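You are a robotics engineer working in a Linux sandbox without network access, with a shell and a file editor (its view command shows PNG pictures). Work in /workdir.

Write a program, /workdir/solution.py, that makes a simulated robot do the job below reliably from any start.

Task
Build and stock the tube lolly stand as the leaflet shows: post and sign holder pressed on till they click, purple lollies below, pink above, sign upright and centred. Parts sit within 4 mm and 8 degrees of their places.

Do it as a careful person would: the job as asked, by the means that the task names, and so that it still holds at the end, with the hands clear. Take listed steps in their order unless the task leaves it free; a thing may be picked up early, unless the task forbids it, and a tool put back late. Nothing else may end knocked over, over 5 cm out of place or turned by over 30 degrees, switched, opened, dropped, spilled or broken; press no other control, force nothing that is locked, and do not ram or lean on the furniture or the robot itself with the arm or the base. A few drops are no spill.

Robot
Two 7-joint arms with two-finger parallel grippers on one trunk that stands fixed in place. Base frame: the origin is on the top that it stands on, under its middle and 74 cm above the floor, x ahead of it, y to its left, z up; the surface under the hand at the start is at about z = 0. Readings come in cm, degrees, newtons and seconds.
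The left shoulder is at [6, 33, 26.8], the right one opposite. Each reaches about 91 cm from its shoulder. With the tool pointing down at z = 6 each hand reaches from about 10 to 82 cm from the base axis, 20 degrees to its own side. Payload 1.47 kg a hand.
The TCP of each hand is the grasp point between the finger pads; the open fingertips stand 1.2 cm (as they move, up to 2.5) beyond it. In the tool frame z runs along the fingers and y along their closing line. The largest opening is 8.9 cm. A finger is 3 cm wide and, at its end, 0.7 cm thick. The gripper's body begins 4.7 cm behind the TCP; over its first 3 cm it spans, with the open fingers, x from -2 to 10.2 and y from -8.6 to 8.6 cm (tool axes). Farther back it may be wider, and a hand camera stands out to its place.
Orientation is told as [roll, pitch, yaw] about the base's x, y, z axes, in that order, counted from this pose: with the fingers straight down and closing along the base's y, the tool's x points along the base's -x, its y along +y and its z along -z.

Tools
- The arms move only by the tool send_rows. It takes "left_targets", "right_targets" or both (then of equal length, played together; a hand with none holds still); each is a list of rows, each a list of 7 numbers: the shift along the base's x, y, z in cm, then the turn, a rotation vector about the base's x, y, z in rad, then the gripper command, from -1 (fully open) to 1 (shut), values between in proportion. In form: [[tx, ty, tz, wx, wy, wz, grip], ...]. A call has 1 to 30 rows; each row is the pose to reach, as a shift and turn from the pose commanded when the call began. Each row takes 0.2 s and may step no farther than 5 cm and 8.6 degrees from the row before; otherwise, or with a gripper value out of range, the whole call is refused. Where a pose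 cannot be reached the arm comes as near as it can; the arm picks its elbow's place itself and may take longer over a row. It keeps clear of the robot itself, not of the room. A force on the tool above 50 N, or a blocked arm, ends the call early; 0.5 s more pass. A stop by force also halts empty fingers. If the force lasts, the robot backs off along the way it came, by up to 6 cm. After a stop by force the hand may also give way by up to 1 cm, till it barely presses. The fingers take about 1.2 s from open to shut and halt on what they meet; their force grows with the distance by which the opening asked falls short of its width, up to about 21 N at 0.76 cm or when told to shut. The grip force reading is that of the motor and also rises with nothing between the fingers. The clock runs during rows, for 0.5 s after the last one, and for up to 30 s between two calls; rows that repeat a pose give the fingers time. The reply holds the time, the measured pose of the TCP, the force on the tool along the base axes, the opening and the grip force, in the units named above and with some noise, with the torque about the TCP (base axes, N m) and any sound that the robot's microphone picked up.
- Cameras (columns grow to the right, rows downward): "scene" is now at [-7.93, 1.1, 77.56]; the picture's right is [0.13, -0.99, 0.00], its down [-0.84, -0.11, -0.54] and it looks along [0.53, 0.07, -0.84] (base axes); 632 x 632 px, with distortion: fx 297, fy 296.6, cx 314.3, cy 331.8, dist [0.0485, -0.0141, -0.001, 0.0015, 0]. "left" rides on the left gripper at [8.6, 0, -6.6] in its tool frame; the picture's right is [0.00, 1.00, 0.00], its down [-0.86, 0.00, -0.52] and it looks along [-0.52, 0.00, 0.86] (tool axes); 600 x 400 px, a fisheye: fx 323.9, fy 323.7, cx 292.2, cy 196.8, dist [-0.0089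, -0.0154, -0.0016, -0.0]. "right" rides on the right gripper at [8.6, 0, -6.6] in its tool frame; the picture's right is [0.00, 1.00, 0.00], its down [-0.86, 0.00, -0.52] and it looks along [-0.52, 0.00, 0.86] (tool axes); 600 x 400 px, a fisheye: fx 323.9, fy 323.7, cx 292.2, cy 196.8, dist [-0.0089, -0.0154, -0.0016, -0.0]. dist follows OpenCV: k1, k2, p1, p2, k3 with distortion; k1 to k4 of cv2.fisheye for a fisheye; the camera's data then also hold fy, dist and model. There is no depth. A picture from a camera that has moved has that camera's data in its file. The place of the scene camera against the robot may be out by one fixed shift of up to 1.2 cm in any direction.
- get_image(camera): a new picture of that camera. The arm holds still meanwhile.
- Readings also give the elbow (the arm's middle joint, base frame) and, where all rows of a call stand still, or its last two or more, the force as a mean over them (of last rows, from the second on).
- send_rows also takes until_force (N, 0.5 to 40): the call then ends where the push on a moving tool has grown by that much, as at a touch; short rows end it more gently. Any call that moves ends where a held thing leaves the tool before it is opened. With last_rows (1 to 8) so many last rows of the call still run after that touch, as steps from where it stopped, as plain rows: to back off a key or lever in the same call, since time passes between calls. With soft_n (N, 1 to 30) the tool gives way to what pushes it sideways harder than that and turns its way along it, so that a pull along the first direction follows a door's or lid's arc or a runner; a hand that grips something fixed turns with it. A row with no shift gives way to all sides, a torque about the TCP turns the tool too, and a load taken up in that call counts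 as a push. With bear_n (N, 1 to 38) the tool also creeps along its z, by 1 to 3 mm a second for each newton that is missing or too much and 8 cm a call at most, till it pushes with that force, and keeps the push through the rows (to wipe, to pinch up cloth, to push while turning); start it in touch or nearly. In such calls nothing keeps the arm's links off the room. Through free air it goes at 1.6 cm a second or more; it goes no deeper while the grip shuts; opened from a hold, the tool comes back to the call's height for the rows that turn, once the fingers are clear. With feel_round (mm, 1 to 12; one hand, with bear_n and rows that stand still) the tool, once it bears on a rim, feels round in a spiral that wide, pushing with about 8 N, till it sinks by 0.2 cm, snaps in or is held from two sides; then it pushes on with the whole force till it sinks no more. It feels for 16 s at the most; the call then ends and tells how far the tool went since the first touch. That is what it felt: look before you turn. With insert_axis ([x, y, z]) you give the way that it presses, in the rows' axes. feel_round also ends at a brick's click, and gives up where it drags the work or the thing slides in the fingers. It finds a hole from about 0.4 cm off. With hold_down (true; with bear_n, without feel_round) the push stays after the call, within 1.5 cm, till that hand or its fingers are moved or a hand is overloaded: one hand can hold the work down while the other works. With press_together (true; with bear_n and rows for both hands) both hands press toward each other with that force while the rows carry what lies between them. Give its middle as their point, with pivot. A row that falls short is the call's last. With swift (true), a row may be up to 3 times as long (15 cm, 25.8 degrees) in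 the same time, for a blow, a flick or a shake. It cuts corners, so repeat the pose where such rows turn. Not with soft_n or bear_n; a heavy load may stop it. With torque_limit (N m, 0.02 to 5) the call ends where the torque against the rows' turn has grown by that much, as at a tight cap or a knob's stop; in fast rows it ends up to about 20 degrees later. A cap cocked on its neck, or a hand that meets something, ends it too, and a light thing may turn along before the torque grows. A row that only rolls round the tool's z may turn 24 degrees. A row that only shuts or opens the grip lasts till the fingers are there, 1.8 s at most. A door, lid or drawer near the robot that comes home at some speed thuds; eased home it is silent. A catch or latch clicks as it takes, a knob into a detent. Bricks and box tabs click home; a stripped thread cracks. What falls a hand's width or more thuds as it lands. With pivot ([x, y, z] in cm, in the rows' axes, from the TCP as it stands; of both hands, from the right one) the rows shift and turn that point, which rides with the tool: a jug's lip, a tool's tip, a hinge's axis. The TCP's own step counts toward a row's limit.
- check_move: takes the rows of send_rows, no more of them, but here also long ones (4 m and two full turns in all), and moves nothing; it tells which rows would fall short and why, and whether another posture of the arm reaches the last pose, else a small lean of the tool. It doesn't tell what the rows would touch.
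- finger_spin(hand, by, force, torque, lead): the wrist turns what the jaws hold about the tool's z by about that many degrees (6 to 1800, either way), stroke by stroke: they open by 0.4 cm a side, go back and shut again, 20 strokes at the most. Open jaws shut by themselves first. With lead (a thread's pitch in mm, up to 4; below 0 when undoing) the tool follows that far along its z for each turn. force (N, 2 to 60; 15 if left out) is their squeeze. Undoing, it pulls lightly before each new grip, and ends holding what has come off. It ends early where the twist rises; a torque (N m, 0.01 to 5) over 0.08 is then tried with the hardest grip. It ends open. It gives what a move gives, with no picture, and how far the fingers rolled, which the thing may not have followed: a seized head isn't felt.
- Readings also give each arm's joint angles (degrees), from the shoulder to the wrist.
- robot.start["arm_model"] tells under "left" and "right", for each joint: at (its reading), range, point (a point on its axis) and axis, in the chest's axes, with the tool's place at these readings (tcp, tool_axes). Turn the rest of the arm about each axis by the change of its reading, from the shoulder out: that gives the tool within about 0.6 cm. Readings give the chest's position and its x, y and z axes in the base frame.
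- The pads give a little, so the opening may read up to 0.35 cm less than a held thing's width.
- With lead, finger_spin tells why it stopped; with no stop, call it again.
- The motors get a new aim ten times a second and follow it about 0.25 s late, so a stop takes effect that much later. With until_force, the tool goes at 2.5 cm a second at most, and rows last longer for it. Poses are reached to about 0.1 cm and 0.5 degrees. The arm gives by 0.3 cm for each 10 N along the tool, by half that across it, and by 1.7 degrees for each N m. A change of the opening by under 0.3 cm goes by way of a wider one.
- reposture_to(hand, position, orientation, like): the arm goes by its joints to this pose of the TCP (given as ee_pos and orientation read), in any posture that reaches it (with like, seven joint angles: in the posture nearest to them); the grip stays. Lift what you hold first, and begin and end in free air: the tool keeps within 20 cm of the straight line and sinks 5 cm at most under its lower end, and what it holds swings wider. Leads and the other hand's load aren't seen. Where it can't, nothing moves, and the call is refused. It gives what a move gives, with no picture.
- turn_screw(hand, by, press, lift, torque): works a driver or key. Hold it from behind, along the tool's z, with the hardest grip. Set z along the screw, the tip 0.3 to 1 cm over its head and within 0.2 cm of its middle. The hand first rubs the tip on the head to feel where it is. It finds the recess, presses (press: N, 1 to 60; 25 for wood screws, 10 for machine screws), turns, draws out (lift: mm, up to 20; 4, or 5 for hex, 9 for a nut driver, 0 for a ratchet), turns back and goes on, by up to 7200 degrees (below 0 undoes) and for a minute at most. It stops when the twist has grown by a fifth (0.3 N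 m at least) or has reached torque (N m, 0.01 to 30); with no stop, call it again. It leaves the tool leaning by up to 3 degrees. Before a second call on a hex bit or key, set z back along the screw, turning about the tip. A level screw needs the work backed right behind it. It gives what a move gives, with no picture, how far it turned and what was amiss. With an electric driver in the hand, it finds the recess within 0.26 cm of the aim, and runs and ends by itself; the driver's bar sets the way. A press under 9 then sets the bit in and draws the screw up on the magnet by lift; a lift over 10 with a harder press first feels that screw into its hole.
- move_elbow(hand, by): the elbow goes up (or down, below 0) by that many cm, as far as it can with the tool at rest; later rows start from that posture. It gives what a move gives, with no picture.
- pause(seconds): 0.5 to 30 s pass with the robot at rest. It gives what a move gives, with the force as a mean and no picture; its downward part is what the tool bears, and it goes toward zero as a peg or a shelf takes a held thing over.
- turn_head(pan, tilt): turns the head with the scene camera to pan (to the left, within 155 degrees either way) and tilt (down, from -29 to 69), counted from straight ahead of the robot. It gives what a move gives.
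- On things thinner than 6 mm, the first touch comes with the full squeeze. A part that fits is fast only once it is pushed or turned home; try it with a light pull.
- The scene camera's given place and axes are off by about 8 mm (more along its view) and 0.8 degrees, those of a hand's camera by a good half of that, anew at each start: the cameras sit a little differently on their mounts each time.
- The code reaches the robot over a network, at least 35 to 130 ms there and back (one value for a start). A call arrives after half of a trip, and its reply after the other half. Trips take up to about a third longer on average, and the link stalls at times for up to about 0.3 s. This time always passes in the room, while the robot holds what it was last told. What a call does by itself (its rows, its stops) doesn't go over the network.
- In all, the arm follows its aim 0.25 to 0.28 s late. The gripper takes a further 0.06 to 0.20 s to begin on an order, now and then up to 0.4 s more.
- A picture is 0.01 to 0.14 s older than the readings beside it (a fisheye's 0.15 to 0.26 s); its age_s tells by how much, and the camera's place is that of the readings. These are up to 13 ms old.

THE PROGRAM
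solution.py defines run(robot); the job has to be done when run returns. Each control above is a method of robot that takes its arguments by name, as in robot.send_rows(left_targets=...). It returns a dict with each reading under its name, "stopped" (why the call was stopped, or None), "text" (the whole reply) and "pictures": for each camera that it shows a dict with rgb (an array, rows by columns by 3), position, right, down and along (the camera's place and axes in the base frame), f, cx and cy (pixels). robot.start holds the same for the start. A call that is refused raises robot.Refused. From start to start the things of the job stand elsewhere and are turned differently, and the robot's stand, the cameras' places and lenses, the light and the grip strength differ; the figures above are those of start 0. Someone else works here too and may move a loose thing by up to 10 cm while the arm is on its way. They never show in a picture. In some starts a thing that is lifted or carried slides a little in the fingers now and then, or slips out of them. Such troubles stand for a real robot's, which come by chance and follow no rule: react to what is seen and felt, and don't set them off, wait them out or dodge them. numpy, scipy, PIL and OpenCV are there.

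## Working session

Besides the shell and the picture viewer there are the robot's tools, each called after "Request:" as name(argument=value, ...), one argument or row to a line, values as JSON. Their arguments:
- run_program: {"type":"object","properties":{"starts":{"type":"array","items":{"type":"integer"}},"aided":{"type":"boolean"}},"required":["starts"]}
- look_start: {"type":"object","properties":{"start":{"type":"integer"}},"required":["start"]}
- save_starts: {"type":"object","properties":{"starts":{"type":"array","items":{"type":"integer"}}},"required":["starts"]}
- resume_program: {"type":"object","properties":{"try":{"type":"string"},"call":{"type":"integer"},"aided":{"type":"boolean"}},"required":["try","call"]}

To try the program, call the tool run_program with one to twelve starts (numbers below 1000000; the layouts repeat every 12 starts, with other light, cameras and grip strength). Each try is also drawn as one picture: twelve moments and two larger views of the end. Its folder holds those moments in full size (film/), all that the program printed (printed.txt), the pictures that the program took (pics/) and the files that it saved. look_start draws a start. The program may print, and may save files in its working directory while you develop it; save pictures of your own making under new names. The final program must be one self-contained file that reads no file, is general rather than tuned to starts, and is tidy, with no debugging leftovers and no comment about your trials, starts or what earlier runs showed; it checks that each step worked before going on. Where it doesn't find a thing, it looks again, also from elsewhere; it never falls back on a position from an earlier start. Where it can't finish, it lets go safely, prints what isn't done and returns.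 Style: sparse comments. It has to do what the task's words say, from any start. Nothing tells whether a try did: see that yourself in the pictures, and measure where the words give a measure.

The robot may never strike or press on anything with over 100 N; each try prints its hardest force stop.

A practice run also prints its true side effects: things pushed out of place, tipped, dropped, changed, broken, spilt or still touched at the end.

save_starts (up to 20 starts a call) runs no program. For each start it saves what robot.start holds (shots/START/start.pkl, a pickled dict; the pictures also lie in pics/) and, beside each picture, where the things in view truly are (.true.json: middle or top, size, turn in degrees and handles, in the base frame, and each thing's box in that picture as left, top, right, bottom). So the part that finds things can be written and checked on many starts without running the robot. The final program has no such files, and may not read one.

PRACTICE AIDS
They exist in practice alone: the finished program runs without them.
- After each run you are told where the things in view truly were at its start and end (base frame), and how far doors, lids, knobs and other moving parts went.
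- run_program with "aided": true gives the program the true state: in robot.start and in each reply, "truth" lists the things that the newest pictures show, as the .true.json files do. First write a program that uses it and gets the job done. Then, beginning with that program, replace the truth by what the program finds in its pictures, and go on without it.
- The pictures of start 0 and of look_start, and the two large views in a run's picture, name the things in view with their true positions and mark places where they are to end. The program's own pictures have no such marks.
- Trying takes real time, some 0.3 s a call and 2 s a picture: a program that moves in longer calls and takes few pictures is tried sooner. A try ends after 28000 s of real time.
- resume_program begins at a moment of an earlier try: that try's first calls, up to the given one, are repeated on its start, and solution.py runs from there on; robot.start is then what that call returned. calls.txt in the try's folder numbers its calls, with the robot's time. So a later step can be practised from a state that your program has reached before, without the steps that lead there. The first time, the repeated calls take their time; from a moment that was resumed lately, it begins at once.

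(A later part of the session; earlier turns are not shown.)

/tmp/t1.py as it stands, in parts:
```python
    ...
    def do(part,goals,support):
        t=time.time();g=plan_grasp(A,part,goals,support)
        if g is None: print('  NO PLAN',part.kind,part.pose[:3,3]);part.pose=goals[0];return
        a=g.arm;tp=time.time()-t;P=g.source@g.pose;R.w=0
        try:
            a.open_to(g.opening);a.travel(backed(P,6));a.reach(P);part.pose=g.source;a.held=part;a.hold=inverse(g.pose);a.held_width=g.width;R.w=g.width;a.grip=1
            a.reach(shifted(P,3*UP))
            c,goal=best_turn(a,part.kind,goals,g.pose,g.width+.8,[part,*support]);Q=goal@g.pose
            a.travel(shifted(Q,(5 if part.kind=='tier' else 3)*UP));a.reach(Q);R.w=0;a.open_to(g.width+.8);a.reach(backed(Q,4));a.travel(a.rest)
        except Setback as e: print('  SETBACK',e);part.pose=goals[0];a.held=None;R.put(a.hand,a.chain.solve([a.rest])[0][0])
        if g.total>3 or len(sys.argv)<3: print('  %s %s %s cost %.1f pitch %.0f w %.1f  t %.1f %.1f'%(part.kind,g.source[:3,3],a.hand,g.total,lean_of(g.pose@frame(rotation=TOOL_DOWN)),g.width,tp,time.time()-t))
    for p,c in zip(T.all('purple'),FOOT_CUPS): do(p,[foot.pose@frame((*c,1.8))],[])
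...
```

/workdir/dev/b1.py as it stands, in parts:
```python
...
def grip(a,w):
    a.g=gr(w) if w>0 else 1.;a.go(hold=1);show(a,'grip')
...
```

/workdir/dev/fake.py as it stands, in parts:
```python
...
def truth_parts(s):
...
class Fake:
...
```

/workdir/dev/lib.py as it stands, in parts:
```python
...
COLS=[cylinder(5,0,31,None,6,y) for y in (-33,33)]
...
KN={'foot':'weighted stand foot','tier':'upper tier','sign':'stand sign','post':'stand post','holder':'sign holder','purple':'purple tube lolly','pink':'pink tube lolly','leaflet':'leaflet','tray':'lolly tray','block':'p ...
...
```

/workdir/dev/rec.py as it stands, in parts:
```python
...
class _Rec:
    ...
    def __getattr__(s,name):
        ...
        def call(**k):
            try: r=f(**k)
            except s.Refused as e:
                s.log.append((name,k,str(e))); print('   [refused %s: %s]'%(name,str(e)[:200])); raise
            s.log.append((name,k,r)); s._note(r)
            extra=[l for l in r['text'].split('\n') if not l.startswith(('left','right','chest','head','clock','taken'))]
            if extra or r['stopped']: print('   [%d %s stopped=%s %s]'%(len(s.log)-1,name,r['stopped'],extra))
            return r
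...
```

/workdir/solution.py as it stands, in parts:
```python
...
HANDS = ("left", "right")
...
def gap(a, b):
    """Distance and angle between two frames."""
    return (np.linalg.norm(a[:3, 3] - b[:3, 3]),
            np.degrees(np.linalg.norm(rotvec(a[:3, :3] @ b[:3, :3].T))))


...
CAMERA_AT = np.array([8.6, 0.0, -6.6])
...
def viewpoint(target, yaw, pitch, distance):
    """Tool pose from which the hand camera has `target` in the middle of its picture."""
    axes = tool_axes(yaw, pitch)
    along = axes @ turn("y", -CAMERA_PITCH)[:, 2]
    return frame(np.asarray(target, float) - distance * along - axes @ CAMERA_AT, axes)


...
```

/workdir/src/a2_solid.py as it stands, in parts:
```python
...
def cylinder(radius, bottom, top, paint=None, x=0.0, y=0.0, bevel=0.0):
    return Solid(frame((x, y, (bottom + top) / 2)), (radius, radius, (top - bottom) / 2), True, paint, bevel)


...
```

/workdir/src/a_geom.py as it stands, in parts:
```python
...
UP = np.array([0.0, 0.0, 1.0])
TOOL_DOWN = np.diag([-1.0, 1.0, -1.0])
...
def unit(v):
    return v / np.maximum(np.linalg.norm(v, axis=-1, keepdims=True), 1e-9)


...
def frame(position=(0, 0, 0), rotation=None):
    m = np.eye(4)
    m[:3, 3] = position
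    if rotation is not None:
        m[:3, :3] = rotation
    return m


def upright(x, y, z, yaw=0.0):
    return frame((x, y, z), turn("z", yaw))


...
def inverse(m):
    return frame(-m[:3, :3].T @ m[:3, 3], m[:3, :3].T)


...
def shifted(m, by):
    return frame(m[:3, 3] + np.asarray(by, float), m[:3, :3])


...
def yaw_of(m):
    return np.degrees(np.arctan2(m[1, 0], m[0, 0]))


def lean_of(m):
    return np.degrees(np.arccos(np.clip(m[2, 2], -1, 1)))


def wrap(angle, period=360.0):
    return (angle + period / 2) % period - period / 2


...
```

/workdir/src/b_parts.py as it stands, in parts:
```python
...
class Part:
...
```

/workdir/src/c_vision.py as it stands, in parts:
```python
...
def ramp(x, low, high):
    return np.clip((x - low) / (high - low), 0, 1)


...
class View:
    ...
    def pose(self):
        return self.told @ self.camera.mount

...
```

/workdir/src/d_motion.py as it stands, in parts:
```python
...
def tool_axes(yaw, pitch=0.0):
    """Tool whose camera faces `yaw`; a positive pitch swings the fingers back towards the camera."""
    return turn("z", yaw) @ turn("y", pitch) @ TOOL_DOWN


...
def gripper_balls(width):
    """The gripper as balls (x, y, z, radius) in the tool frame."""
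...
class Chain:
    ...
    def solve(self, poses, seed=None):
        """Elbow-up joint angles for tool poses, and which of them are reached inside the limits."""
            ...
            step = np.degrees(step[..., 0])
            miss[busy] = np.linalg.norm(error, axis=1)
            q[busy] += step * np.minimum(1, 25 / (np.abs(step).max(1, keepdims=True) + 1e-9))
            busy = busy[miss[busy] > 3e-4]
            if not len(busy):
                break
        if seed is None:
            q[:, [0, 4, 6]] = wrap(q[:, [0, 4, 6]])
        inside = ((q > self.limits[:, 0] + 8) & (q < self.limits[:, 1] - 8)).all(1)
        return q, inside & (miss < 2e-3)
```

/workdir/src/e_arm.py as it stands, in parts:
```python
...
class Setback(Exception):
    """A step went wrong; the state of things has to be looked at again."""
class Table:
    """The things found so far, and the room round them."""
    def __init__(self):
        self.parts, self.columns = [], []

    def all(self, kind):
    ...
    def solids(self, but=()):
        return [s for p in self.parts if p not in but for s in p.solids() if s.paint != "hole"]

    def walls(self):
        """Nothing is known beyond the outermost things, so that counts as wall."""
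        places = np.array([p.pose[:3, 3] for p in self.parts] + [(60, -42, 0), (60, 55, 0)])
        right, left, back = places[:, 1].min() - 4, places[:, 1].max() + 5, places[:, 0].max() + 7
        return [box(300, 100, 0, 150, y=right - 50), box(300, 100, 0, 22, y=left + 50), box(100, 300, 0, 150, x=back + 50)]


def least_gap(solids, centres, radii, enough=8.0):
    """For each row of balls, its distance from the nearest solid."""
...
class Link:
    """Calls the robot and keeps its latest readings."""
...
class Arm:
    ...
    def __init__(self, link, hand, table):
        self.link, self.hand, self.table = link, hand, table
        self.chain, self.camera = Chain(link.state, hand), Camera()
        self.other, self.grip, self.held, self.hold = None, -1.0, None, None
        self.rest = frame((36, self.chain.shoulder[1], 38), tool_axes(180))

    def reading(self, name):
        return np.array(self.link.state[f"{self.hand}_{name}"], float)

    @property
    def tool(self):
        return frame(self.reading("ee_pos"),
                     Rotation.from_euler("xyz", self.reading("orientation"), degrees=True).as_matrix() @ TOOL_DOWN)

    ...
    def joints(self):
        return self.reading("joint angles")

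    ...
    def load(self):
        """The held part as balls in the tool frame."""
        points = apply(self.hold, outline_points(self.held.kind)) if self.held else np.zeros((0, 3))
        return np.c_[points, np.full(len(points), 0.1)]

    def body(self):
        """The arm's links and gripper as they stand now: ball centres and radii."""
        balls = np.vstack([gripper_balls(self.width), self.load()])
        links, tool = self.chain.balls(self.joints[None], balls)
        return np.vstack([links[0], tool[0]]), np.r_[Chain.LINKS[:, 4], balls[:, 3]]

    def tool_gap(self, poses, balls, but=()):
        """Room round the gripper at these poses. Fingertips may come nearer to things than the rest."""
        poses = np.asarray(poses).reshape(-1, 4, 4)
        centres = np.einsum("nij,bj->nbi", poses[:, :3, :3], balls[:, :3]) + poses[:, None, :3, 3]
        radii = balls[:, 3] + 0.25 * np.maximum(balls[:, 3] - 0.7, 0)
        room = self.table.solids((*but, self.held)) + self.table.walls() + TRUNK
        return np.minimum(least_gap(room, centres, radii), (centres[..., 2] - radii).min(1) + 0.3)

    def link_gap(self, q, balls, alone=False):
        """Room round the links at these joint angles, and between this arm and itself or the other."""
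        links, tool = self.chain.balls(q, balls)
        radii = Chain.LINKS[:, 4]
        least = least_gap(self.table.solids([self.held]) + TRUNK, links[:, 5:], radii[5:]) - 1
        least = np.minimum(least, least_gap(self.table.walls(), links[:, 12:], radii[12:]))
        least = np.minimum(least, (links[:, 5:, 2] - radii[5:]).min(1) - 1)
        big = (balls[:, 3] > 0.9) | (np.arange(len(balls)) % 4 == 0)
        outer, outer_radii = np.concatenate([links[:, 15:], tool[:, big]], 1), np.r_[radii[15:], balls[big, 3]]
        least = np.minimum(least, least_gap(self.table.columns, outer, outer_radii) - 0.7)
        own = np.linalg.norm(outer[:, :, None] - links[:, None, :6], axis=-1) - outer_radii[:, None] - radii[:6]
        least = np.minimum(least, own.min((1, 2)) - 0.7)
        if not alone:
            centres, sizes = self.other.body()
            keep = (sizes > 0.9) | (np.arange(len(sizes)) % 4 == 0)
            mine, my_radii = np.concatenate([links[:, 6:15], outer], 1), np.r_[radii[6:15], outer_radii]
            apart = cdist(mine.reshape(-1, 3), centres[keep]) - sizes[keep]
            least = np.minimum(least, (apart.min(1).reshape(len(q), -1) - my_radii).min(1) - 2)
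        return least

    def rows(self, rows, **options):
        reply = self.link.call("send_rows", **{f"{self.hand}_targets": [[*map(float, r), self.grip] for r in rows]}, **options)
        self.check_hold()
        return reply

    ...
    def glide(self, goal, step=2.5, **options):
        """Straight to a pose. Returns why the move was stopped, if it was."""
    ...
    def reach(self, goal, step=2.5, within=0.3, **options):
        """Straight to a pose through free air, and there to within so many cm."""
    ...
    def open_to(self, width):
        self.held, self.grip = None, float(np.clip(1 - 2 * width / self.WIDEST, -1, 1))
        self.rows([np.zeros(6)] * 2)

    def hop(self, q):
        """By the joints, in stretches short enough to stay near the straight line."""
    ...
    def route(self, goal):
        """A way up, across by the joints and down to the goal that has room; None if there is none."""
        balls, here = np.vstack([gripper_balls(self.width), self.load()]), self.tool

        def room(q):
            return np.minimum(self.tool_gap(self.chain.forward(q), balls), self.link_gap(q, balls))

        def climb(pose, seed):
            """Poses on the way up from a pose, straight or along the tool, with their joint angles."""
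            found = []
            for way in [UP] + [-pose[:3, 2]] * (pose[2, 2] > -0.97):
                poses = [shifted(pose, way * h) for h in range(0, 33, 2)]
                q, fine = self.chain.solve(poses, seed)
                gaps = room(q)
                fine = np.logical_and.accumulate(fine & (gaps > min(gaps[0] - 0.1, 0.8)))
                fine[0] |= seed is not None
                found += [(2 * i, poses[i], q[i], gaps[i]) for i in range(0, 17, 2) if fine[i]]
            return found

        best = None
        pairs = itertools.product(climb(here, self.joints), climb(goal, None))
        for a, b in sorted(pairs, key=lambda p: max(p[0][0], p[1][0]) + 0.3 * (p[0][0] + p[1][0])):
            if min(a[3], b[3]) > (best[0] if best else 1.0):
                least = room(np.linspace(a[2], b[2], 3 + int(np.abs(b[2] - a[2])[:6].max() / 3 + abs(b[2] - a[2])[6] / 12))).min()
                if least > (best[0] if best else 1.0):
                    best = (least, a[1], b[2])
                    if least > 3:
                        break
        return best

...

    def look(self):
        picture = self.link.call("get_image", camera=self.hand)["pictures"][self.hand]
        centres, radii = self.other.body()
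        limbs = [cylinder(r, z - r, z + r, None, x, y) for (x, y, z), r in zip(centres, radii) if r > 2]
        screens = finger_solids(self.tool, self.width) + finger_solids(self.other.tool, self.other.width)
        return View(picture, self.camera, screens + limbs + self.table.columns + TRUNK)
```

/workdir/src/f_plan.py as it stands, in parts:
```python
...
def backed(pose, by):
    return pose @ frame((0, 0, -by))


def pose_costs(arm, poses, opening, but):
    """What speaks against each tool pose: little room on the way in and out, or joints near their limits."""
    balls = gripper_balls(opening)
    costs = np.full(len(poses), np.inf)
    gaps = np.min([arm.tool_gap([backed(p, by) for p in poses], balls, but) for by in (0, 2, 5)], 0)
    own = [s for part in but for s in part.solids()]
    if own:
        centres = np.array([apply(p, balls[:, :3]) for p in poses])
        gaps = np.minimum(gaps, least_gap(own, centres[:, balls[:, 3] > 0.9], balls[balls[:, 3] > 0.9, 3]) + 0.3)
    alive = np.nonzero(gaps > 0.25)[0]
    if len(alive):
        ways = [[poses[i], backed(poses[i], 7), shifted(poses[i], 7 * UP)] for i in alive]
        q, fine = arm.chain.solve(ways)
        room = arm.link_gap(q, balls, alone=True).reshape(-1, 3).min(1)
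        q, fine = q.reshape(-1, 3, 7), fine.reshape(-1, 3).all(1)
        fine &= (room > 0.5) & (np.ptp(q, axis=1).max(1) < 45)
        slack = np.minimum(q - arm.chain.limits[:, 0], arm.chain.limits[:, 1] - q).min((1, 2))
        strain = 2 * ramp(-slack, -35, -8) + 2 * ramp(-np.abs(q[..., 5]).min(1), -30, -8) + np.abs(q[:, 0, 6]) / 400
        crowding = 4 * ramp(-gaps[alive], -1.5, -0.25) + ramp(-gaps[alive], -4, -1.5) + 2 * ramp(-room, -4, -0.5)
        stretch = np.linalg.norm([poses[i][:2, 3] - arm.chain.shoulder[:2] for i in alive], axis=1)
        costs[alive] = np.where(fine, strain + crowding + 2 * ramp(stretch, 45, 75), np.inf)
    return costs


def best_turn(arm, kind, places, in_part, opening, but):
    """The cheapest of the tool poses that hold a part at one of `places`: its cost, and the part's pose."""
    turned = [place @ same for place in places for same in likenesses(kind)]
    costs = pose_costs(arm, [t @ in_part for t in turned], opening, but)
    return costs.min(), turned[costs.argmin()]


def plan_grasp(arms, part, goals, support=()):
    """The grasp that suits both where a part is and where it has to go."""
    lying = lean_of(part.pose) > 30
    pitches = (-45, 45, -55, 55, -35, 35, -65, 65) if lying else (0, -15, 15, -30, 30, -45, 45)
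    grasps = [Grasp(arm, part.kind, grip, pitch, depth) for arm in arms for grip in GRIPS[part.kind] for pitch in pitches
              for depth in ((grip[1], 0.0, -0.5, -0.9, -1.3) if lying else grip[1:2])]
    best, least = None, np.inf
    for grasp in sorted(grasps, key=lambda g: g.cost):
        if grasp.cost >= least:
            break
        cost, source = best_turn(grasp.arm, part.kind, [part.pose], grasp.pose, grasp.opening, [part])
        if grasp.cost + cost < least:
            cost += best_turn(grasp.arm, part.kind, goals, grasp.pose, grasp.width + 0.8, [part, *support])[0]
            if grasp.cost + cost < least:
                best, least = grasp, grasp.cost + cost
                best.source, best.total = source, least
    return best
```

```bash
cd /workdir && sed -i 's/for way in \[UP\] + \[-pose\[:3, 2\]\] \* (pose\[2, 2\] > -0.97):/for way in (UP, -pose[:3, 2]) if pose[2, 2] > -0.97 else (UP,):/' src/e_arm.py && python3 /tmp/t1.py 0 && time python3 /tmp/t1.py 1 2 3 4 5 6 7 8 9 10 11
```

```text
-- 0 []
  purple [30.7 51.3  0. ] left cost 2.0 pitch 0 w 2.1  t 1.0 2.3
  purple [48.6 39.6  0. ] left cost 0.8 pitch 0 w 2.1  t 0.4 1.8
  purple [22.3 19.3  0. ] right cost 1.6 pitch 0 w 2.1  t 0.7 1.5
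  purple [46.8 28.1  0. ] left cost 1.5 pitch 0 w 2.1  t 1.0 1.8
  post [19.4  11.4   0.85] right cost 1.5 pitch 0 w 0.8  t 0.4 1.1
  tier [35.  17.2  0. ] right cost 3.1 pitch 0 w 2.0  t 0.6 1.5
  SETBACK no free way for the right arm
  holder [ 3.4 17.2  0. ] right cost 5.8 pitch 0 w 4.0  t 1.2 1.4
  SETBACK no free way for the left arm
  pink [ 14.6 -18.    0. ] left cost 2.4 pitch 0 w 2.1  t 1.4 1.6
  pink [ 31.  -16.5   0. ] left cost 2.9 pitch 0 w 2.1  t 1.4 2.9
  pink [ 20.2 -16.9   0. ] left cost 2.8 pitch 0 w 2.1  t 1.3 2.5
  pink [ 37.7 -36.1   0. ] right cost 2.8 pitch 15 w 2.1  t 1.7 3.1
  sign [20.5 -8.8  0.6] left cost 1.2 pitch 0 w 0.3  t 0.2 1.3
  total 23 s, calls 132
-- 1 []
  purple [13.8 43.5  0. ] left cost 4.7 pitch 30 w 2.1  t 2.4 3.5
  SETBACK no free way for the right arm
  tier [34.1 23.3  0. ] right cost 3.7 pitch 0 w 2.0  t 0.7 1.0
  NO PLAN holder [23.87 -0.11  0.94]
  pink [ 35.5 -33.9   0.4] right cost 3.6 pitch 15 w 2.1  t 2.2 3.6
  SETBACK no free way for the left arm
  total 30 s, calls 119
-- 2 []
  SETBACK no free way for the right arm
  purple [12.8 24.4  0. ] right cost 4.8 pitch 15 w 2.1  t 2.1 3.2
  SETBACK no free way for the right arm
  tier [24.6 28.4  0. ] right cost 4.0 pitch 0 w 2.0  t 0.6 2.2
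  total 29 s, calls 134
-- 3 []
  SETBACK no free way for the right arm
  SETBACK no free way for the right arm
  tier [17.4 23.2  0. ] right cost 4.5 pitch 0 w 2.0  t 0.9 1.1
  total 27 s, calls 127
-- 4 []
  SETBACK no free way for the right arm
  SETBACK no free way for the right arm
  purple [22.9 31.2  0. ] right cost 3.8 pitch 0 w 2.1  t 2.5 3.3
  pink [  6.3 -22.3   0. ] right cost 6.2 pitch 30 w 2.1  t 2.4 3.5
  total 23 s, calls 127
-- 5 []
  SETBACK no free way for the right arm
  SETBACK no free way for the right arm
  tier [25.  24.3  0. ] right cost 3.6 pitch 0 w 2.0  t 0.7 3.8
  SETBACK no free way for the left arm
  pink [ 25.2 -35.9   0. ] left cost 4.9 pitch 15 w 2.1  t 2.6 3.1
  total 25 s, calls 120
-- 6 []
  SETBACK no free way for the right arm
  SETBACK no free way for the right arm
  purple [13.2 25.9  0. ] right cost 4.6 pitch 15 w 2.1  t 1.9 3.7
  purple [20.5 42.7  0. ] left cost 4.1 pitch 15 w 2.1  t 2.3 3.4
  tier [35.9 19.   0. ] right cost 3.3 pitch 0 w 2.0  t 0.6 1.9
  pink [10.8 -2.9  0. ] left cost 3.1 pitch 0 w 2.1  t 2.2 3.6
  total 26 s, calls 133
-- 7 []Traceback (most recent call last):
  File "/tmp/t1.py", line 7, in <module>
    for a in A: a.travel(a.rest)
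                ~~~~~~~~^^^^^^^^
  File "/workdir/src/e_arm.py", line 220, in travel
    self.travel(self.rest, by_rest=False)
    ~~~~~~~~~~~^^^^^^^^^^^^^^^^^^^^^^^^^^
  File "/workdir/src/e_arm.py", line 218, in travel
    raise Setback(f"no free way for the {self.hand} arm")
Setback: no free way for the right arm

real	2m41.427s
user	2m37.:00s
sys	0m0.256s
```

```bash
cd /workdir && cat > /tmp/t2.py <<'EOF'
exec(open('/workdir/dev/lib.py').read());exec(open('/workdir/dev/fake.py').read())
for s in range(12):
    R=Fake(s);L=Link(R);T=Table();T.parts=truth_parts(s);T.columns=COLS
    A=[Arm(L,h,T) for h in HANDS];A[0].other,A[1].other=A[1],A[0]
    b=gripper_balls(8.9)
    print(s,[(a.tool[:3,3],a.joints[[0,2,6]],a.tool_gap([a.tool],b),a.link_gap(a.joints[None],b),a.link_gap(a.joints[None],b,True)) for a in A],[k for k in KN if not T.all(k)])
EOF
python3 /tmp/t2.py | sed 's/array//g'
```

```text
0 [(([40.97, 42.57, 27.62]), ([-31.9,  14.3, 159.4]), ([8.]), ([7.]), ([7.])), (([46.03, -4.8 , 25.64]), ([  27.3,    8. , -144.5]), ([8.]), ([7.]), ([7.]))] []
1 [(([39.54, 24.05, 27.63]), ([  80. ,  -48.8, -134.6]), ([8.]), ([7.]), ([7.])), (([38.51, -7.15, 32.08]), ([  41. ,   -2.2, -141. ]), ([8.]), ([7.]), ([7.]))] []
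2 [(([46.72, 44.19, 32.19]), ([-24.1,   7.9, 163.3]), ([8.]), ([7.]), ([7.])), (([46.2 ,  2.59, 34.46]), ([  36.1,    6.4, -137.4]), ([8.]), ([7.]), ([7.]))] []
3 [(([41.  , 31.52, 25.52]), ([  75.9,  -54.5, -140.9]), ([8.]), ([7.]), ([7.])), (([38.28, -8.2 , 29.57]), ([  44.6,   -6.3, -141.1]), ([8.]), ([7.]), ([7.]))] []
4 [(([38.72, 25.34, 34.98]), ([  43.4,  -22.2, -155.3]), ([8.]), ([7.]), ([7.])), (([38.5 , -7.16, 28.5 ]), ([  40.9,   -2.2, -141.1]), ([8.]), ([7.]), ([7.]))] []
5 [(([42.29, 35.09, 29.76]), ([  60.3,  -48.1, -157.2]), ([8.]), ([7.]), ([7.])), (([38.64, -6.37, 31.53]), ([  37.7,    1.4, -141. ]), ([8.]), ([7.]), ([7.]))] []
6 [(([37.59, 27.02, 33.91]), ([  80.3,  -43. , -134.2]), ([8.]), ([7.]), ([7.])), (([45.35, -9.11, 25.81]), ([  25.5,    5.6, -149. ]), ([8.]), ([7.]), ([7.]))] []
7 [(([41.16, 49.11, 31.07]), ([-42. ,  14.9, 150.9]), ([8.]), ([7.]), ([7.])), (([ 66.53, -33.01,  21.61]), ([ -30.1,   41.4, -167. ]), ([-6.03]), ([-4.31]), ([-4.31]))] []
8 [(([50.75,  3.1 , 29.81]), ([   7.9,   29.7, -141.7]), ([8.]), ([7.]), ([7.])), (([ 33.5 , -31.94,  34.41]), ([  64.6,  -35. , -142. ]), ([8.]), ([3.8]), ([3.8]))] ['rest']
9 [(([36.81, 28.  , 30.43]), ([  72.5,  -42.2, -137.4]), ([8.]), ([7.]), ([7.])), (([55.39, -5.72, 26.68]), ([   1.5,   33.5, -143.7]), ([2.1]), ([6.84]), ([6.84]))] []
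10 [(([42.8 , 47.7 , 29.23]), ([-56.1,  29.8, 149.7]), ([8.]), ([7.]), ([7.])), (([38.59,  6.55, 28.68]), ([  44. ,    6.9, -128.9]), ([8.]), ([7.]), ([7.]))] []
11 [(([39.33, 35.92, 30.79]), ([-39.6,  26.6, 160.8]), ([8.]), ([7.]), ([7.])), (([46.26, -1.79, 29.29]), ([  24.9,   13.7, -141. ]), ([8.]), ([7.]), ([7.]))] []
```

```bash
cd /workdir && python3 - <<'EOF'
p='src/e_arm.py';s=open(p).read()
s=s.replace("""        self.parts, self.columns = [], []
""","""        self.parts, self.columns, self.free = [], [], [(60, -42, 0), (60, 55, 0)]
""").replace("[p.pose[:3, 3] for p in self.parts] + [(60, -42, 0), (60, 55, 0)])","[p.pose[:3, 3] for p in self.parts] + self.free)")
s=s.replace("""tool_axes(180))

    def reading""","""tool_axes(180))
        table.columns.append(cylinder(5, 0, 31, None, *self.chain.shoulder[:2]))
        table.free.append(self.tool[:3, 3])

    def reading""")
old=s[s.index("        best = None\n        pairs"):s.index("    def look(self)")]
new='''        def passage(*stops):
            legs = [np.linspace(a, b, 3 + int(np.abs(b - a)[:6].max() / 3 + abs(b - a)[6] / 12)) for a, b in zip(stops, stops[1:])]
            return room(np.vstack(legs)).min()

        pairs = sorted(itertools.product(climb(here, self.joints), climb(goal, None)),
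                       key=lambda p: max(p[0][0], p[1][0]) + 0.3 * (p[0][0] + p[1][0]))
        best, least = None, 1.0
        for detour in (False, True):
            for a, b in pairs[::5] if detour else pairs:
                for via in self.detours(a[2], b[2]) if detour else [()]:
                    if least < min(a[3], b[3], 3) and passage(a[2], *via, b[2]) > least:
                        best, least = (a[1], [*via, b[2]]), passage(a[2], *via, b[2])
            if best:
                return best

    def detours(self, a, b):
        """Postures high over the table in which the arm can swing and the hand can roll."""
        for away in (32, 44):
            q = self.chain.solve(frame((*(self.chain.shoulder[:2] + (away, 0)), 42), tool_axes(180)))[0][0]
            for share in ((0.5,), (0.15, 0.85)):
                yield [np.r_[a[0] + t * (b[0] - a[0]), q[1:6], a[6] + t * (b[6] - a[6])] for t in share]
            yield [np.r_[q[:6], a[6]], np.r_[q[:6], b[6]]]

    def travel(self, goal, within=0.3):
        distance, angle = gap(self.tool, goal)
        if distance > 0.5 or angle > 2:
            route = self.route(goal)
            if route is None and gap(self.other.tool, self.other.rest)[0] > 1 and goal is not self.rest:
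                self.other.travel(self.other.rest)
                route = self.route(goal)
            if route is None:
                raise Setback(f"there is no free way for the {self.hand} arm")
            self.reach(route[0], within=1.0)
            for q in route[1]:
                self.hop(q)
        self.reach(goal, within=within)

'''
s=s.replace(old,new);open(p,'w').write(s)
p='src/f_plan.py';s=open(p).read()
s=s.replace("""        costs[alive] = np.where(fine, strain + crowding + 2 * ramp(stretch, 45, 75), np.inf)""","""        across = -np.sign(arm.chain.shoulder[1]) * np.array([poses[i][1, 3] for i in alive])
        costs[alive] = np.where(fine, strain + crowding + 2 * ramp(stretch, 45, 75) + 4 * ramp(across, 3, 30), np.inf)""")
open(p,'w').write(s)
EOF
sed -i 's/;T.columns=COLS//' /tmp/t1.py
sed -i "s/print('  SETBACK',e)/print('  SETBACK',e,a.tool[:3,3],a.joints,a.held and 1)/" /tmp/t1.py
(python3 /tmp/t1.py 0 1 2 3 4 5 > /tmp/o1 2>&1 &  python3 /tmp/t1.py 6 7 8 9 10 11 >/tmp/o2 2>&1; wait); cat /tmp/o1 /tmp/o2
```

```text
-- 0 []
  purple [22.3 19.3  0. ] right cost 4.0 pitch 0 w 2.1  t 2.8 4.0
  tier [35.  17.2  0. ] left cost 4.1 pitch 0 w 2.0  t 0.8 2.3
  SETBACK there is no free way for the right arm [ 36. -33.  38.] [ -0.   -33.25  -0.   121.99   0.    91.25  -0.  ] None
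  holder [ 3.4 17.2  0. ] right cost 7.9 pitch 0 w 4.0  t 1.6 1.7
  SETBACK there is no free way for the left arm [36. 33. 38.] [  0.01 -33.24   0.   122.    -0.01  91.24   0.01] None
  pink [ 14.6 -18.    0. ] left cost 4.6 pitch 0 w 2.1  t 2.0 2.1
  pink [ 31.  -16.5   0. ] right cost 3.1 pitch 0 w 2.1  t 1.7 2.8
  pink [ 20.2 -16.9   0. ] right cost 4.3 pitch 15 w 2.1  t 2.0 6.2
  total 33 s, calls 129
-- 1 []
  purple [19.4 18.9  0. ] right cost 3.8 pitch 0 w 2.1  t 1.9 2.6
  purple [13.8 43.5  0. ] left cost 4.7 pitch 30 w 2.1  t 2.5 4.0
  purple [ 6.8 12.1  0. ] left cost 3.8 pitch 15 w 2.1  t 2.0 4.5
  tier [34.1 23.3  0. ] left cost 4.4 pitch 0 w 2.0  t 0.6 2.3
  NO PLAN holder [23.87 -0.11  0.94]
  pink [ 35.5 -33.9   0.4] right cost 4.5 pitch 15 w 2.1  t 2.1 3.4
  pink [ 29.3 -22.8   0.4] right cost 5.0 pitch 15 w 2.1  t 2.1 5.5
  pink [ 26.5 -16.5   0. ] right cost 3.8 pitch 0 w 2.1  t 1.2 2.3
  total 36 s, calls 139
-- 2 []
  purple [12.8 24.4  0. ] left cost 7.4 pitch 45 w 2.1  t 2.2 4.4
  post [18.5  15.8   0.85] left cost 3.5 pitch 0 w 0.8  t 0.7 1.7
  tier [24.6 28.4  0. ] left cost 8.8 pitch 30 w 2.0  t 0.5 3.3
  pink [ 15.5 -13.9   0. ] left cost 3.7 pitch 0 w 2.1  t 1.4 3.0
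  pink [39.2 -9.5  0. ] left cost 3.3 pitch 0 w 2.1  t 2.3 3.8
  pink [ 23.5 -16.8   0. ] left cost 4.5 pitch 0 w 2.1  t 2.4 3.1
  total 34 s, calls 151
-- 3 []
  purple [15.2 13.3  0. ] right cost 3.2 pitch 0 w 2.1  t 1.1 2.0
  tier [17.4 23.2  0. ] left cost 7.6 pitch 30 w 2.0  t 0.5 2.4
  pink [ 45.5 -28.9   0. ] right cost 3.1 pitch 0 w 2.1  t 1.4 2.4
  pink [ 37.4 -10.2   0. ] right cost 3.1 pitch 0 w 2.1  t 1.2 2.6
  sign [ 16.3 -14.7   0.6] left cost 3.0 pitch 0 w 0.3  t 0.4 1.5
  total 26 s, calls 149
-- 4 []
  purple [22.9 31.2  0. ] left cost 3.9 pitch 15 w 2.1  t 2.6 3.8
  tier [17.  18.2  0. ] right cost 5.5 pitch 0 w 2.0  t 0.8 1.6
  pink [ 17.8 -15.4   0. ] left cost 4.2 pitch 0 w 2.1  t 1.8 3.4
  pink [  6.3 -22.3   0. ] right cost 7.1 pitch 30 w 2.1  t 1.7 3.2
  total 27 s, calls 148
-- 5 []
  purple [ 8.8 19.1  0. ] left cost 4.7 pitch 30 w 2.1  t 2.4 7.6
  tier [25.  24.3  0. ] right cost 7.1 pitch 0 w 2.0  t 0.8 4.5
  pink [ 25.2 -35.9   0. ] right cost 5.1 pitch 15 w 2.1  t 2.2 9.9
  sign [ 21.2 -15.    0.6] left cost 3.1 pitch 0 w 0.3  t 0.5 1.7
  total 43 s, calls 154
-- 6 []
  purple [25. 27.  0.] left cost 3.5 pitch 15 w 2.1  t 2.0 3.1
  purple [13.2 25.9  0. ] left cost 6.9 pitch 45 w 2.1  t 2.0 3.9
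  purple [20.5 42.7  0. ] left cost 4.1 pitch 15 w 2.1  t 2.9 4.6
  tier [35.9 19.   0. ] left cost 3.9 pitch 0 w 2.0  t 0.7 2.7
  holder [23.2 17.9  0. ] left cost 3.3 pitch 15 w 1.6  t 0.9 2.3
  pink [ 22.9 -19.1   0. ] right cost 4.6 pitch 15 w 2.1  t 2.5 4.9
  pink [10.8 -2.9  0. ] left cost 3.1 pitch 0 w 2.1  t 1.9 3.6
  total 35 s, calls 150
-- 7 []
Traceback (most recent call last):
  File "/tmp/t1.py", line 7, in <module>
    for a in A: a.travel(a.rest)
                ~~~~~~~~^^^^^^^^
  File "/workdir/src/e_arm.py", line 234, in travel
    raise Setback(f"there is no free way for the {self.hand} arm")
Setback: there is no free way for the right arm
```

```bash
cd /workdir && cat > /tmp/t2.py <<'EOF'
exec(open('/workdir/dev/lib.py').read());exec(open('/workdir/dev/fake.py').read())
R=Fake(7);L=Link(R);T=Table()
A=[Arm(L,h,T) for h in HANDS];A[0].other,A[1].other=A[1],A[0]
a=A[0];print(a.chain.limits.T)
b=gripper_balls(3.7)
for r in (12,14,16,18,20,22,25,30):
  for z in (8,15,25):
    out=[]
    for yaw in (180,90):
        P=frame((6+r,33,z),tool_axes(yaw));q,ok=a.chain.solve([P]);out+=[ok[0],a.link_gap(q,b,True)[0].round(1)]
    print(r,z,q[0].round(),*out)
T.parts=truth_parts(7);a=A[1];print(a.tool_gap([a.tool],gripper_balls(8.9)),a.link_gap(a.joints[None],b),[w.pose[:3,3] for w in T.walls()])
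EOF
python3 /tmp/t2.py
```

```text
[[-175. -116. -175.   -3. -175.  -95. -175.]
 [ 175.  118.  175.  181.  175.  178.  175.]]
12 8 [  -0. -105.    0.  194.   -0.   91.  -90.] False -3.8 False -3.8
12 15 [ -0. -93.   0. 181.  -0.  92. -90.] False -0.3 False -0.7
12 25 [ -0. -81.   0. 162.  -0.  99. -90.] True 1.4 True -0.7
14 8 [ -0. -84.   0. 191.  -0.  74. -90.] False -3.2 False -3.2
14 15 [ -0. -83.   0. 179.  -0.  84. -90.] False 1.7 False 1.3
14 25 [ -0. -76.   0. 161.  -0.  95. -90.] True 3.0 True 1.3
16 8 [ -0. -68.   0. 187.  -0.  61. -90.] False -1.6 False -1.6
16 15 [ -0. -74.   0. 177.  -0.  77. -90.] False 3.7 False 3.3
16 25 [ -0. -70.   0. 160.  -0.  90. -90.] True 4.8 True 3.3
18 8 [ -0. -56.   0. 184.  -0.  52. -90.] False 0.2 False 0.2
18 15 [ -0. -65.   0. 175.  -0.  71. -90.] False 4.8 False 4.8
18 25 [ -0. -65.   0. 158.  -0.  86. -90.] True 6.7 True 5.2
20 8 [ -0. -47.   0. 180.  -0.  46. -90.] False 2.1 False 2.1
20 15 [ -0. -58.   0. 172.  -0.  65. -90.] True 6.0 True 6.0
20 25 [ -0. -59.   0. 157.  -0.  83. -90.] True 7.0 True 7.0
22 8 [ -0. -39.   0. 177.  -0.  42. -90.] False 4.1 False 4.1
22 15 [ -0. -51.   0. 170.  -0.  61. -90.] True 7.0 True 7.0
22 25 [ -0. -54.   0. 155.  -0.  80. -90.] True 7.0 True 7.0
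25 8 [ -0. -29.   0. 171.  -0.  38. -90.] True 7.0 True 7.0
25 15 [ -0. -41.   0. 165.  -0.  56. -90.] True 7.0 True 7.0
25 25 [ -0. -47.   0. 151.  -0.  76. -90.] True 7.0 True 7.0
30 8 [ -0. -17.   0. 162.  -0.  35. -90.] True 7.0 True 7.0
30 15 [ -0. -28.   0. 157.  -0.  51. -90.] True 7.0 True 7.0
30 25 [ -0. -35.   0. 144.  -0.  70. -90.] True 7.0 True 7.0
[0.5] [2.22] [array([  0., -96.,  75.]), array([  0., 110.,  11.]), array([123.53,   0.  ,  75.  ])]
```

```bash
cd /workdir && python3 - <<'EOF'
p='src/e_arm.py';s=open(p).read()
s=s.replace("""    def body(self):
        \"\"\"The arm's links and gripper as they stand now: ball centres and radii.\"\"\"
        balls = np.vstack([gripper_balls(self.width), self.load()])
        links, tool = self.chain.balls(self.joints[None], balls)
""","""    def body(self, resting=False):
        \"\"\"The arm's links and gripper as ball centres and radii.\"\"\"
        balls = np.vstack([gripper_balls(self.width), self.load()])
        links, tool = self.chain.balls(self.rest_joints if resting else self.joints[None], balls)
""")
s=s.replace("""        table.columns.append(""","""        self.rest_joints = self.chain.solve(self.rest)[0]
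        table.columns.append(""")
old=s[s.index("        if not alone:"):s.index("    def rows(self")]
s=s.replace(old,"""        centres, sizes = self.other.body(other_resting)
        keep = (sizes > 0.9) | (np.arange(len(sizes)) % 4 == 0)
        mine, my_radii = np.concatenate([links[:, 6:15], outer], 1), np.r_[radii[6:15], outer_radii]
        apart = cdist(mine.reshape(-1, 3), centres[keep]) - sizes[keep]
        return np.minimum(least, (apart.min(1).reshape(len(q), -1) - my_radii).min(1) - 1.5)

""").replace("balls, alone=False)","balls, other_resting=False)")
s=s.replace("        best, least = None, 1.0\n","        best, least = None, min([1.0] + [max(p[k][3] for p in pairs) - 0.2 for k in (0, 1) if pairs])\n")
open(p,'w').write(s)
p='src/f_plan.py';s=open(p).read()
s=s.replace("alone=True","other_resting=True")
s=s.replace("""        gaps = np.minimum(gaps, least_gap(own, centres[:, balls[:, 3] > 0.9], balls[balls[:, 3] > 0.9, 3]) + 0.3)
""","""        gaps[least_gap(own, centres, balls[:, 3] + 0.3 * (balls[:, 3] > 0.9)) < 0.05] = 0
""").replace("for s in part.solids()]\n    if own","for s in part.solids() if s.paint != \"hole\"]\n    if own")
s=s.replace("""        strain = 2 * ramp(-slack, -35, -8) + 2 * ramp(-np.abs(q[..., 5]).min(1), -30, -8) + np.abs(q[:, 0, 6]) / 400
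""","""        roll, wrist = np.abs(q[..., 6]).max(1), np.abs(q[..., 5]).min(1)
        strain = ramp(-slack, -15, -5) + 2 * ramp(roll, 140, 170) + roll / 400 + 2 * ramp(-wrist, -30, -8)
""").replace("4 * ramp(across, 3, 30)","3 * ramp(across, 3, 33)")
s=s.replace("if lying else grip[1:2])]","if lying else (grip[1], grip[1] - 0.6))]")
open(p,'w').write(s)
p='src/d_motion.py';s=open(p).read()
s=s.replace("self.limits[:, 0] + 8) & (q < self.limits[:, 1] - 8)","self.limits[:, 0] + 5) & (q < self.limits[:, 1] - 5)")
open(p,'w').write(s)
EOF
sed -i 's/g.total>3/g.total>4/' /tmp/t1.py
(python3 /tmp/t1.py 0 1 2 3 4 5 > /tmp/o1 2>&1 &  python3 /tmp/t1.py 6 7 8 9 10 11 >/tmp/o2 2>&1; wait); cat /tmp/o1 /tmp/o2
```

```text
-- 0 []
  pink [ 14.6 -18.    0. ] right cost 4.0 pitch 15 w 2.1  t 3.5 6.0
  total 33 s, calls 151
-- 1 []
  NO PLAN holder [23.87 -0.11  0.94]
  total 41 s, calls 138
-- 2 []
  purple [12.8 24.4  0. ] left cost 6.0 pitch 45 w 2.1  t 4.2 6.5
  tier [24.6 28.4  0. ] left cost 6.6 pitch 30 w 2.0  t 1.0 5.2
  total 39 s, calls 152
-- 3 []
  tier [17.4 23.2  0. ] left cost 4.9 pitch 30 w 2.0  t 1.1 2.9
  total 30 s, calls 152
-- 4 []
  tier [17.  18.2  0. ] left cost 4.2 pitch 15 w 2.0  t 1.0 2.8
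  pink [  6.3 -22.3   0. ] right cost 4.8 pitch 30 w 2.1  t 3.9 5.0
  total 23 s, calls 146
-- 5 []
  tier [25.  24.3  0. ] left cost 4.0 pitch 15 w 2.0  t 1.2 3.6
  pink [ 25.2 -35.9   0. ] right cost 4.1 pitch 15 w 2.1  t 3.9 5.8
  total 34 s, calls 151
-- 6 []
  purple [13.2 25.9  0. ] left cost 4.9 pitch 45 w 2.1  t 3.9 9.0
  total 36 s, calls 149
-- 7 []
  NO PLAN purple [ 9.9 25.6  0. ]
  holder [26.34  5.23  1.09] right cost 11.3 pitch 65 w 1.6  t 6.1 9.6
  total 44 s, calls 139
-- 8 ['rest']
  tier [13.4 19.2  0. ] left cost 5.8 pitch 30 w 2.0  t 0.8 2.5
  pink [ 37.1 -51.    0. ] right cost 4.1 pitch 30 w 2.1  t 2.3 5.5
  pink [ 21.8 -38.3   0. ] right cost 5.7 pitch 30 w 2.1  t 4.8 6.5
  total 31 s, calls 149
-- 9 []
  SETBACK there is no free way for the right arm [ 36. -33.  38.] [  0.01 -33.22  -0.   121.94   0.    91.27   0.01] None
  total 41 s, calls 138
-- 10 []
  holder [13.7 18.4  0. ] left cost 4.0 pitch 45 w 1.6  t 1.0 2.7
  total 26 s, calls 148
-- 11 []
  tier [14.6 21.5  0. ] left cost 5.3 pitch 30 w 2.0  t 1.2 3.9
  pink [ 14.6 -19.5   0. ] right cost 4.2 pitch 15 w 2.1  t 2.7 4.3
  total 27 s, calls 147
```

```bash
cd /workdir && cat >> src/f_plan.py <<'EOF'


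def choose_viewpoint(arm, target, wishes, but=()):
    """Of the wishes (cost, yaw, pitch, distance), the best free pose with a clear sight of the target."""
    wishes = np.array(wishes, float)
    poses = np.array([viewpoint(target, *w[1:]) for w in wishes])
    balls = np.vstack([gripper_balls(arm.width), arm.load()])
    q, fine = arm.chain.solve(poses)
    room = np.minimum(arm.tool_gap(poses, balls), arm.link_gap(q, balls))
    eyes = poses[:, :3, :3] @ CAMERA_AT + poses[:, :3, 3]
    sight = target + unit(eyes - target)[:, None] * np.linspace(3.0, wishes[:, 3] - 6, 12).T[..., None]
    centres, radii = arm.other.body()
    clear = (cdist(sight.reshape(-1, 3), centres) - radii).min(1).reshape(len(q), -1).min(1)
    clear = np.minimum(clear, least_gap(arm.table.solids(but) + arm.table.columns + TRUNK, sight, np.zeros(12)))
    costs = wishes[:, 0] + 4 * ramp(-clear, -1.2, 0) + 2 * ramp(-room, -4, -2) + np.abs(q - arm.joints).max(1) / 250
    costs += 2 * ramp(-np.abs(q[:, 5]), -25, -8)
    return [poses[i] for i in np.argsort(costs) if fine[i] and room[i] > 2][:3]
EOF
cat > build.sh <<'EOF'
#!/bin/bash
# build.sh [extra files...]
cd /workdir
cat src/a_geom.py src/a2_solid.py $(ls src/[b-z]*.py) "$@" > solution.py
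python3 -m py_compile solution.py && wc -l solution.py
EOF
chmod +x build.sh
cat > /tmp/x1.py <<'EOF'

np.set_printoptions(precision=2,suppress=True,linewidth=170)
def run(robot):
    L=Link(robot);T=Table()
    A=[Arm(L,h,T) for h in HANDS];A[0].other,A[1].other=A[1],A[0]
    for k,*p in [('foot',36.8,-4.1,0,82),('tier',35,17.2,0,46),('post',19.4,11.4,.8,-108),('holder',3.4,17.2,0,-92),('sign',20.5,-8.8,.6,-68),('rest',20.5,-8.8,0,-68),
        ('block',19.4+3.5*np.cos(np.radians(-108)),11.4+3.5*np.sin(np.radians(-108)),0,-108),('tray',33,39,0,0),('tray',33,-25,0,0),('leaflet',50,10.8,0,0),
        ('pink',14.6,-18,0,0),('pink',20.2,-16.9,0,0),('pink',31,-16.5,0,0),('pink',37.7,-36.1,0,0),('purple',22.3,19.3,0,0),('purple',30.7,51.3,0,0),('purple',46.8,28.1,0,0),('purple',48.6,39.6,0,0)]:
        T.parts.append(Part(k,upright(*p)))
    foot=T.all('foot')[0];tags=[]
    def look(a,tag):
        a.look();tags.append((len(REC.log)-1,tag,a.hand,a.held and a.hold));_pk.dump(tags,open('tags.pkl','wb'))
    def say(a,t):
        print(t,'z %.2f'%(a.tool@a.hold)[2,3],'tcp',a.tool[:3,3],'F',a.reading('contact_force'),'w',a.width,'clicks',L.clicks)
    def tr(name): print('   truth',[(t['centre'],t['yaw'],t['tilt']) for t in REC.truth if name in t['name']])
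    for a in A: a.travel(a.rest)
    def do(part,goal,entry,force,support=(),witness=True,off=(0,0)):
        g=plan_grasp(A,part,[goal],support);a=g.arm;k=part.kind;P=g.source@g.pose
        print('==',k,a.hand,'cost %.1f'%g.total,g.width,lean_of(P@frame(rotation=TOOL_DOWN)).round())
        a.other.travel(a.other.rest)
        a.open_to(g.opening);a.travel(backed(P,7),within=.1);look(a,k+' hover');a.reach(P,1.5,.05);look(a,k+' at')
        a.grip=1.;a.rows([np.zeros(6)]);a.rows([np.zeros(6)]*2);part.pose=g.source;a.held=part;a.hold=inverse(a.tool)@g.source;a.held_width=a.width
        say(a,'gripped');a.glide(shifted(a.tool,3.5*UP),1.);say(a,'lifted');look(a,k+' lifted')
        c,goal=best_turn(a,k,[goal],inverse(a.hold),g.width+.8,[part,*support]);Q=shifted(goal@inverse(a.hold),(*off,0))
        a.travel(shifted(Q,(entry+1)*UP),within=.03);look(a,k+' above')
        if witness:
            y=yaw_of(a.tool)+180;w=[(abs(abs(wrap(yy-y))-90)/30+abs(p+15)/30+(d-22)/10,yy,p,d) for yy in range(0,360,15) for p in (0,-15,-25) for d in (22,28,34)]
            o=a.other;ps=choose_viewpoint(o,goal[:3,3]+(entry+.7)*UP,w);o.open_to(8.9);o.travel(ps[0]);look(o,k+' witness')
        say(a,'above')
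        s=a.glide(shifted(Q,-.6*UP),.3,until_force=5);say(a,'touch %s'%s)
        for f in force:
            s=a.glide(shifted(a.tool,-.8*UP),.1,until_force=f);say(a,'press %d %s'%(f,s))
        look(a,k+' in')
        a.open_to(g.width+(.6 if k=='tier' else 1.2));part.pose=goal;say(a,'opened');a.reach(backed(a.tool,6));look(a,k+' out');tr(k)
        if witness: look(a.other,k+' witness out')
        return a
    try:
        for p,c,off in zip(T.all('purple'),FOOT_CUPS,[(0,0),(.15,0),(0,.3),(0,0)]): do(p,foot.pose@frame((*c,1.8)),1.4,[],witness=off==(0,0),off=off)
        do(T.all('post')[0],foot.pose@frame((0,0,2)),1.8,[10,15])
        do(T.all('tier')[0],foot.pose@frame((0,0,12.7)),4,[5],T.all('post'))
        do(T.all('holder')[0],foot.pose@frame((0,0,15.1)),1.6,[10,15])
        for p,c in zip(T.all('pink'),TIER_CUPS): do(p,foot.pose@frame((*c,13.1)),1.4,[],witness=False)
        do(T.all('sign')[0],foot.pose@frame((0,0,21.3)),1.6,[5])
    except Setback as e: print('SETBACK',e)
EOF
./build.sh /tmp/x1.py dev/rec.py; sed -i "s/if not l.startswith(('left','right','chest','head','clock','taken'))/if not l.startswith(('left','right','chest','head','clock','taken','truth'))/" dev/rec.py
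```

```text
1141 solution.py
```

Request:
run_program(
  starts=[0],
  aided=true,
)

```text
start 0: the program ran to its end; ended at 168 s after 127 calls; force stops 0; side effects: stand post is still touched; picture: runs/007_start0/film.png
truly, at the start (base frame, cm): weighted stand foot middle [36.8, -4.1, 1.9], turned 82.0 degrees; upper tier middle [35.0, 17.2, 1.2], turned 46.0 degrees; stand sign middle [20.5, -8.8, 5.1], turned -68.0 degrees; purple tube lolly middle [30.7, 51.3, 4.0], turned -66.0 degrees; purple tube lolly middle [48.6, 39.6, 4.0], turned -71.0 degrees; purple tube lolly middle [22.3, 19.3, 4.0], turned 115.0 degrees; purple tube lolly middle [46.8, 28.1, 4.0], turned 18.0 degrees; pink tube lolly middle [14.6, -18.0, 4.0], turned 124.0 degrees; pink tube lolly middle [31.0, -16.5, 4.0], turned 3.0 degrees; pink tube lolly middle [20.2, -16.9, 4.0], turned 93.0 degrees; pink tube lolly middle [37.7, -36.1, 4.0], turned -101.0 degrees; stand post middle [19.4, 11.4, 8.2], turned -108.0 degrees; sign holder middle [3.4, 17.2, 3.9], turned -92.0 degrees; leaflet middle [59.6, 10.8, 13.3], turned -90.0 degrees; grape lolly tray middle [33.0, 39.0, 1.1], turned -90.0 degrees; strawberry lolly tray middle [33.0, -25.0, 1.1], turned -90.0 degrees
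truly, at the end (base frame, cm): weighted stand foot middle [36.8, -4.1, 1.9], turned 82.0 degrees; upper tier middle [35.0, 17.2, 1.2], turned 46.0 degrees; stand sign middle [20.5, -8.8, 5.1], turned -68.0 degrees; purple tube lolly middle [30.3, -3.2, 5.8], turned -74.0 degrees; purple tube lolly middle [43.4, -5.0, 5.8], turned -124.0 degrees; purple tube lolly middle [37.7, 2.4, 5.8], turned 61.0 degrees; purple tube lolly middle [36.1, -12.6, 6.0], turned 31.0 degrees; pink tube lolly middle [14.6, -18.0, 4.0], turned 124.0 degrees; pink tube lolly middle [31.0, -16.5, 4.0], turned 3.0 degrees; pink tube lolly middle [20.2, -16.9, 4.0], turned 93.0 degrees; pink tube lolly middle [37.7, -36.1, 4.0], turned -101.0 degrees; stand post middle [36.9, -4.1, 12.2], turned -98.0 degrees; sign holder middle [3.4, 17.2, 3.9], turned -92.0 degrees; sign rest middle [20.5, -8.8, 1.0], turned -68.0 degrees; strawberry lolly tray middle [33.0, -25.0, 1.1], turned -90.0 degrees; leaflet middle [59.6, 10.8, 13.3], turned -90.0 degrees
-10.27  12.01] F [-0.2  0.5  0.4] w 2.14 clicks 0
   [70 send_rows stopped=stopped in row 7 (left hand): the force on the tool changed by as much as was asked; the commanded pose now lies on the row's line, as far along as the tool got ["stopped in row 7 (left hand): the force on the tool changed by as much as was asked; the commanded pose now lies on the row's line, as far along as the tool got"]]
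touch stopped in row 7 (left hand): the force on the tool changed by as much as was asked; the commanded pose now lies on the row's line, as far along as the tool got z 3.17 tcp [ 35.93 -10.33  10.97] F [0.5 0.4 0.9] w 2.14 clicks 0
opened z 3.17 tcp [ 35.93 -10.33  10.97] F [0.3 0.1 0.4] w 3.34 clicks 0
   truth [([30.3, -3.2, 5.8], -74.0, 0), ([48.6, 39.6, 4.0], -71.0, 0), ([37.7, 2.4, 5.8], 61.0, 0), ([36.1, -12.6, 6.0], 31.0, 35)]
== purple left cost 0.8 2.12 0.0
gripped z 0.00 tcp [48.61 39.59  7.78] F [ 0.7 -0.1 -0.5] w 2.17 clicks 0
lifted z 3.54 tcp [48.6  39.6  11.32] F [ 0.1 -0.2 -0.5] w 2.17 clicks 0
above z 4.18 tcp [43.28 -5.   11.96] F [-0.5 -0.2 -0.4] w 2.17 clicks 0
   [99 send_rows stopped=stopped in row 10 (left hand): the force on the tool changed by as much as was asked; the commanded pose now lies on the row's line, as far along as the tool got ["stopped in row 10 (left hand): the force on the tool changed by as much as was asked; the commanded pose now lies on the row's line, as far along as the tool got"]]
touch stopped in row 10 (left hand): the force on the tool changed by as much as was asked; the commanded pose now lies on the row's line, as far along as the tool got z 1.80 tcp [43.39 -5.03  9.58] F [-0.1  0.1  0.5] w 2.17 clicks 0
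opened z 1.79 tcp [43.38 -5.04  9.57] F [-0.4 -0.3 -0.5] w 3.31 clicks 0
   truth [([30.3, -3.2, 5.8], -74.0, 0), ([43.4, -5.0, 5.8], -124.0, 0), ([37.7, 2.4, 5.8], 61.0, 0), ([36.1, -12.6, 6.0], 31.0, 35)]
== post left cost 0.6 0.83 0.0
gripped z 0.80 tcp [19.4  11.46 14.14] F [ 0.1  0.2 -0.8] w 0.83 clicks 0
lifted z 4.34 tcp [19.38 11.36 17.68] F [-0.2 -0.4  0.1] w 0.83 clicks 0
   [127 reposture_to stopped=stopped (right hand): the arm was blocked; the commanded pose is now the measured one ['the right forearm leant on something, up to 64 N', 'stops so far: 1', 'stopped (right hand): the arm was blocked; the commanded pose is now the measured one']]
SETBACK the right arm did not get to its posture: stopped (right hand): the arm was blocked; the commanded pose is now the measured one
real 144 s, cpu 15 s
```

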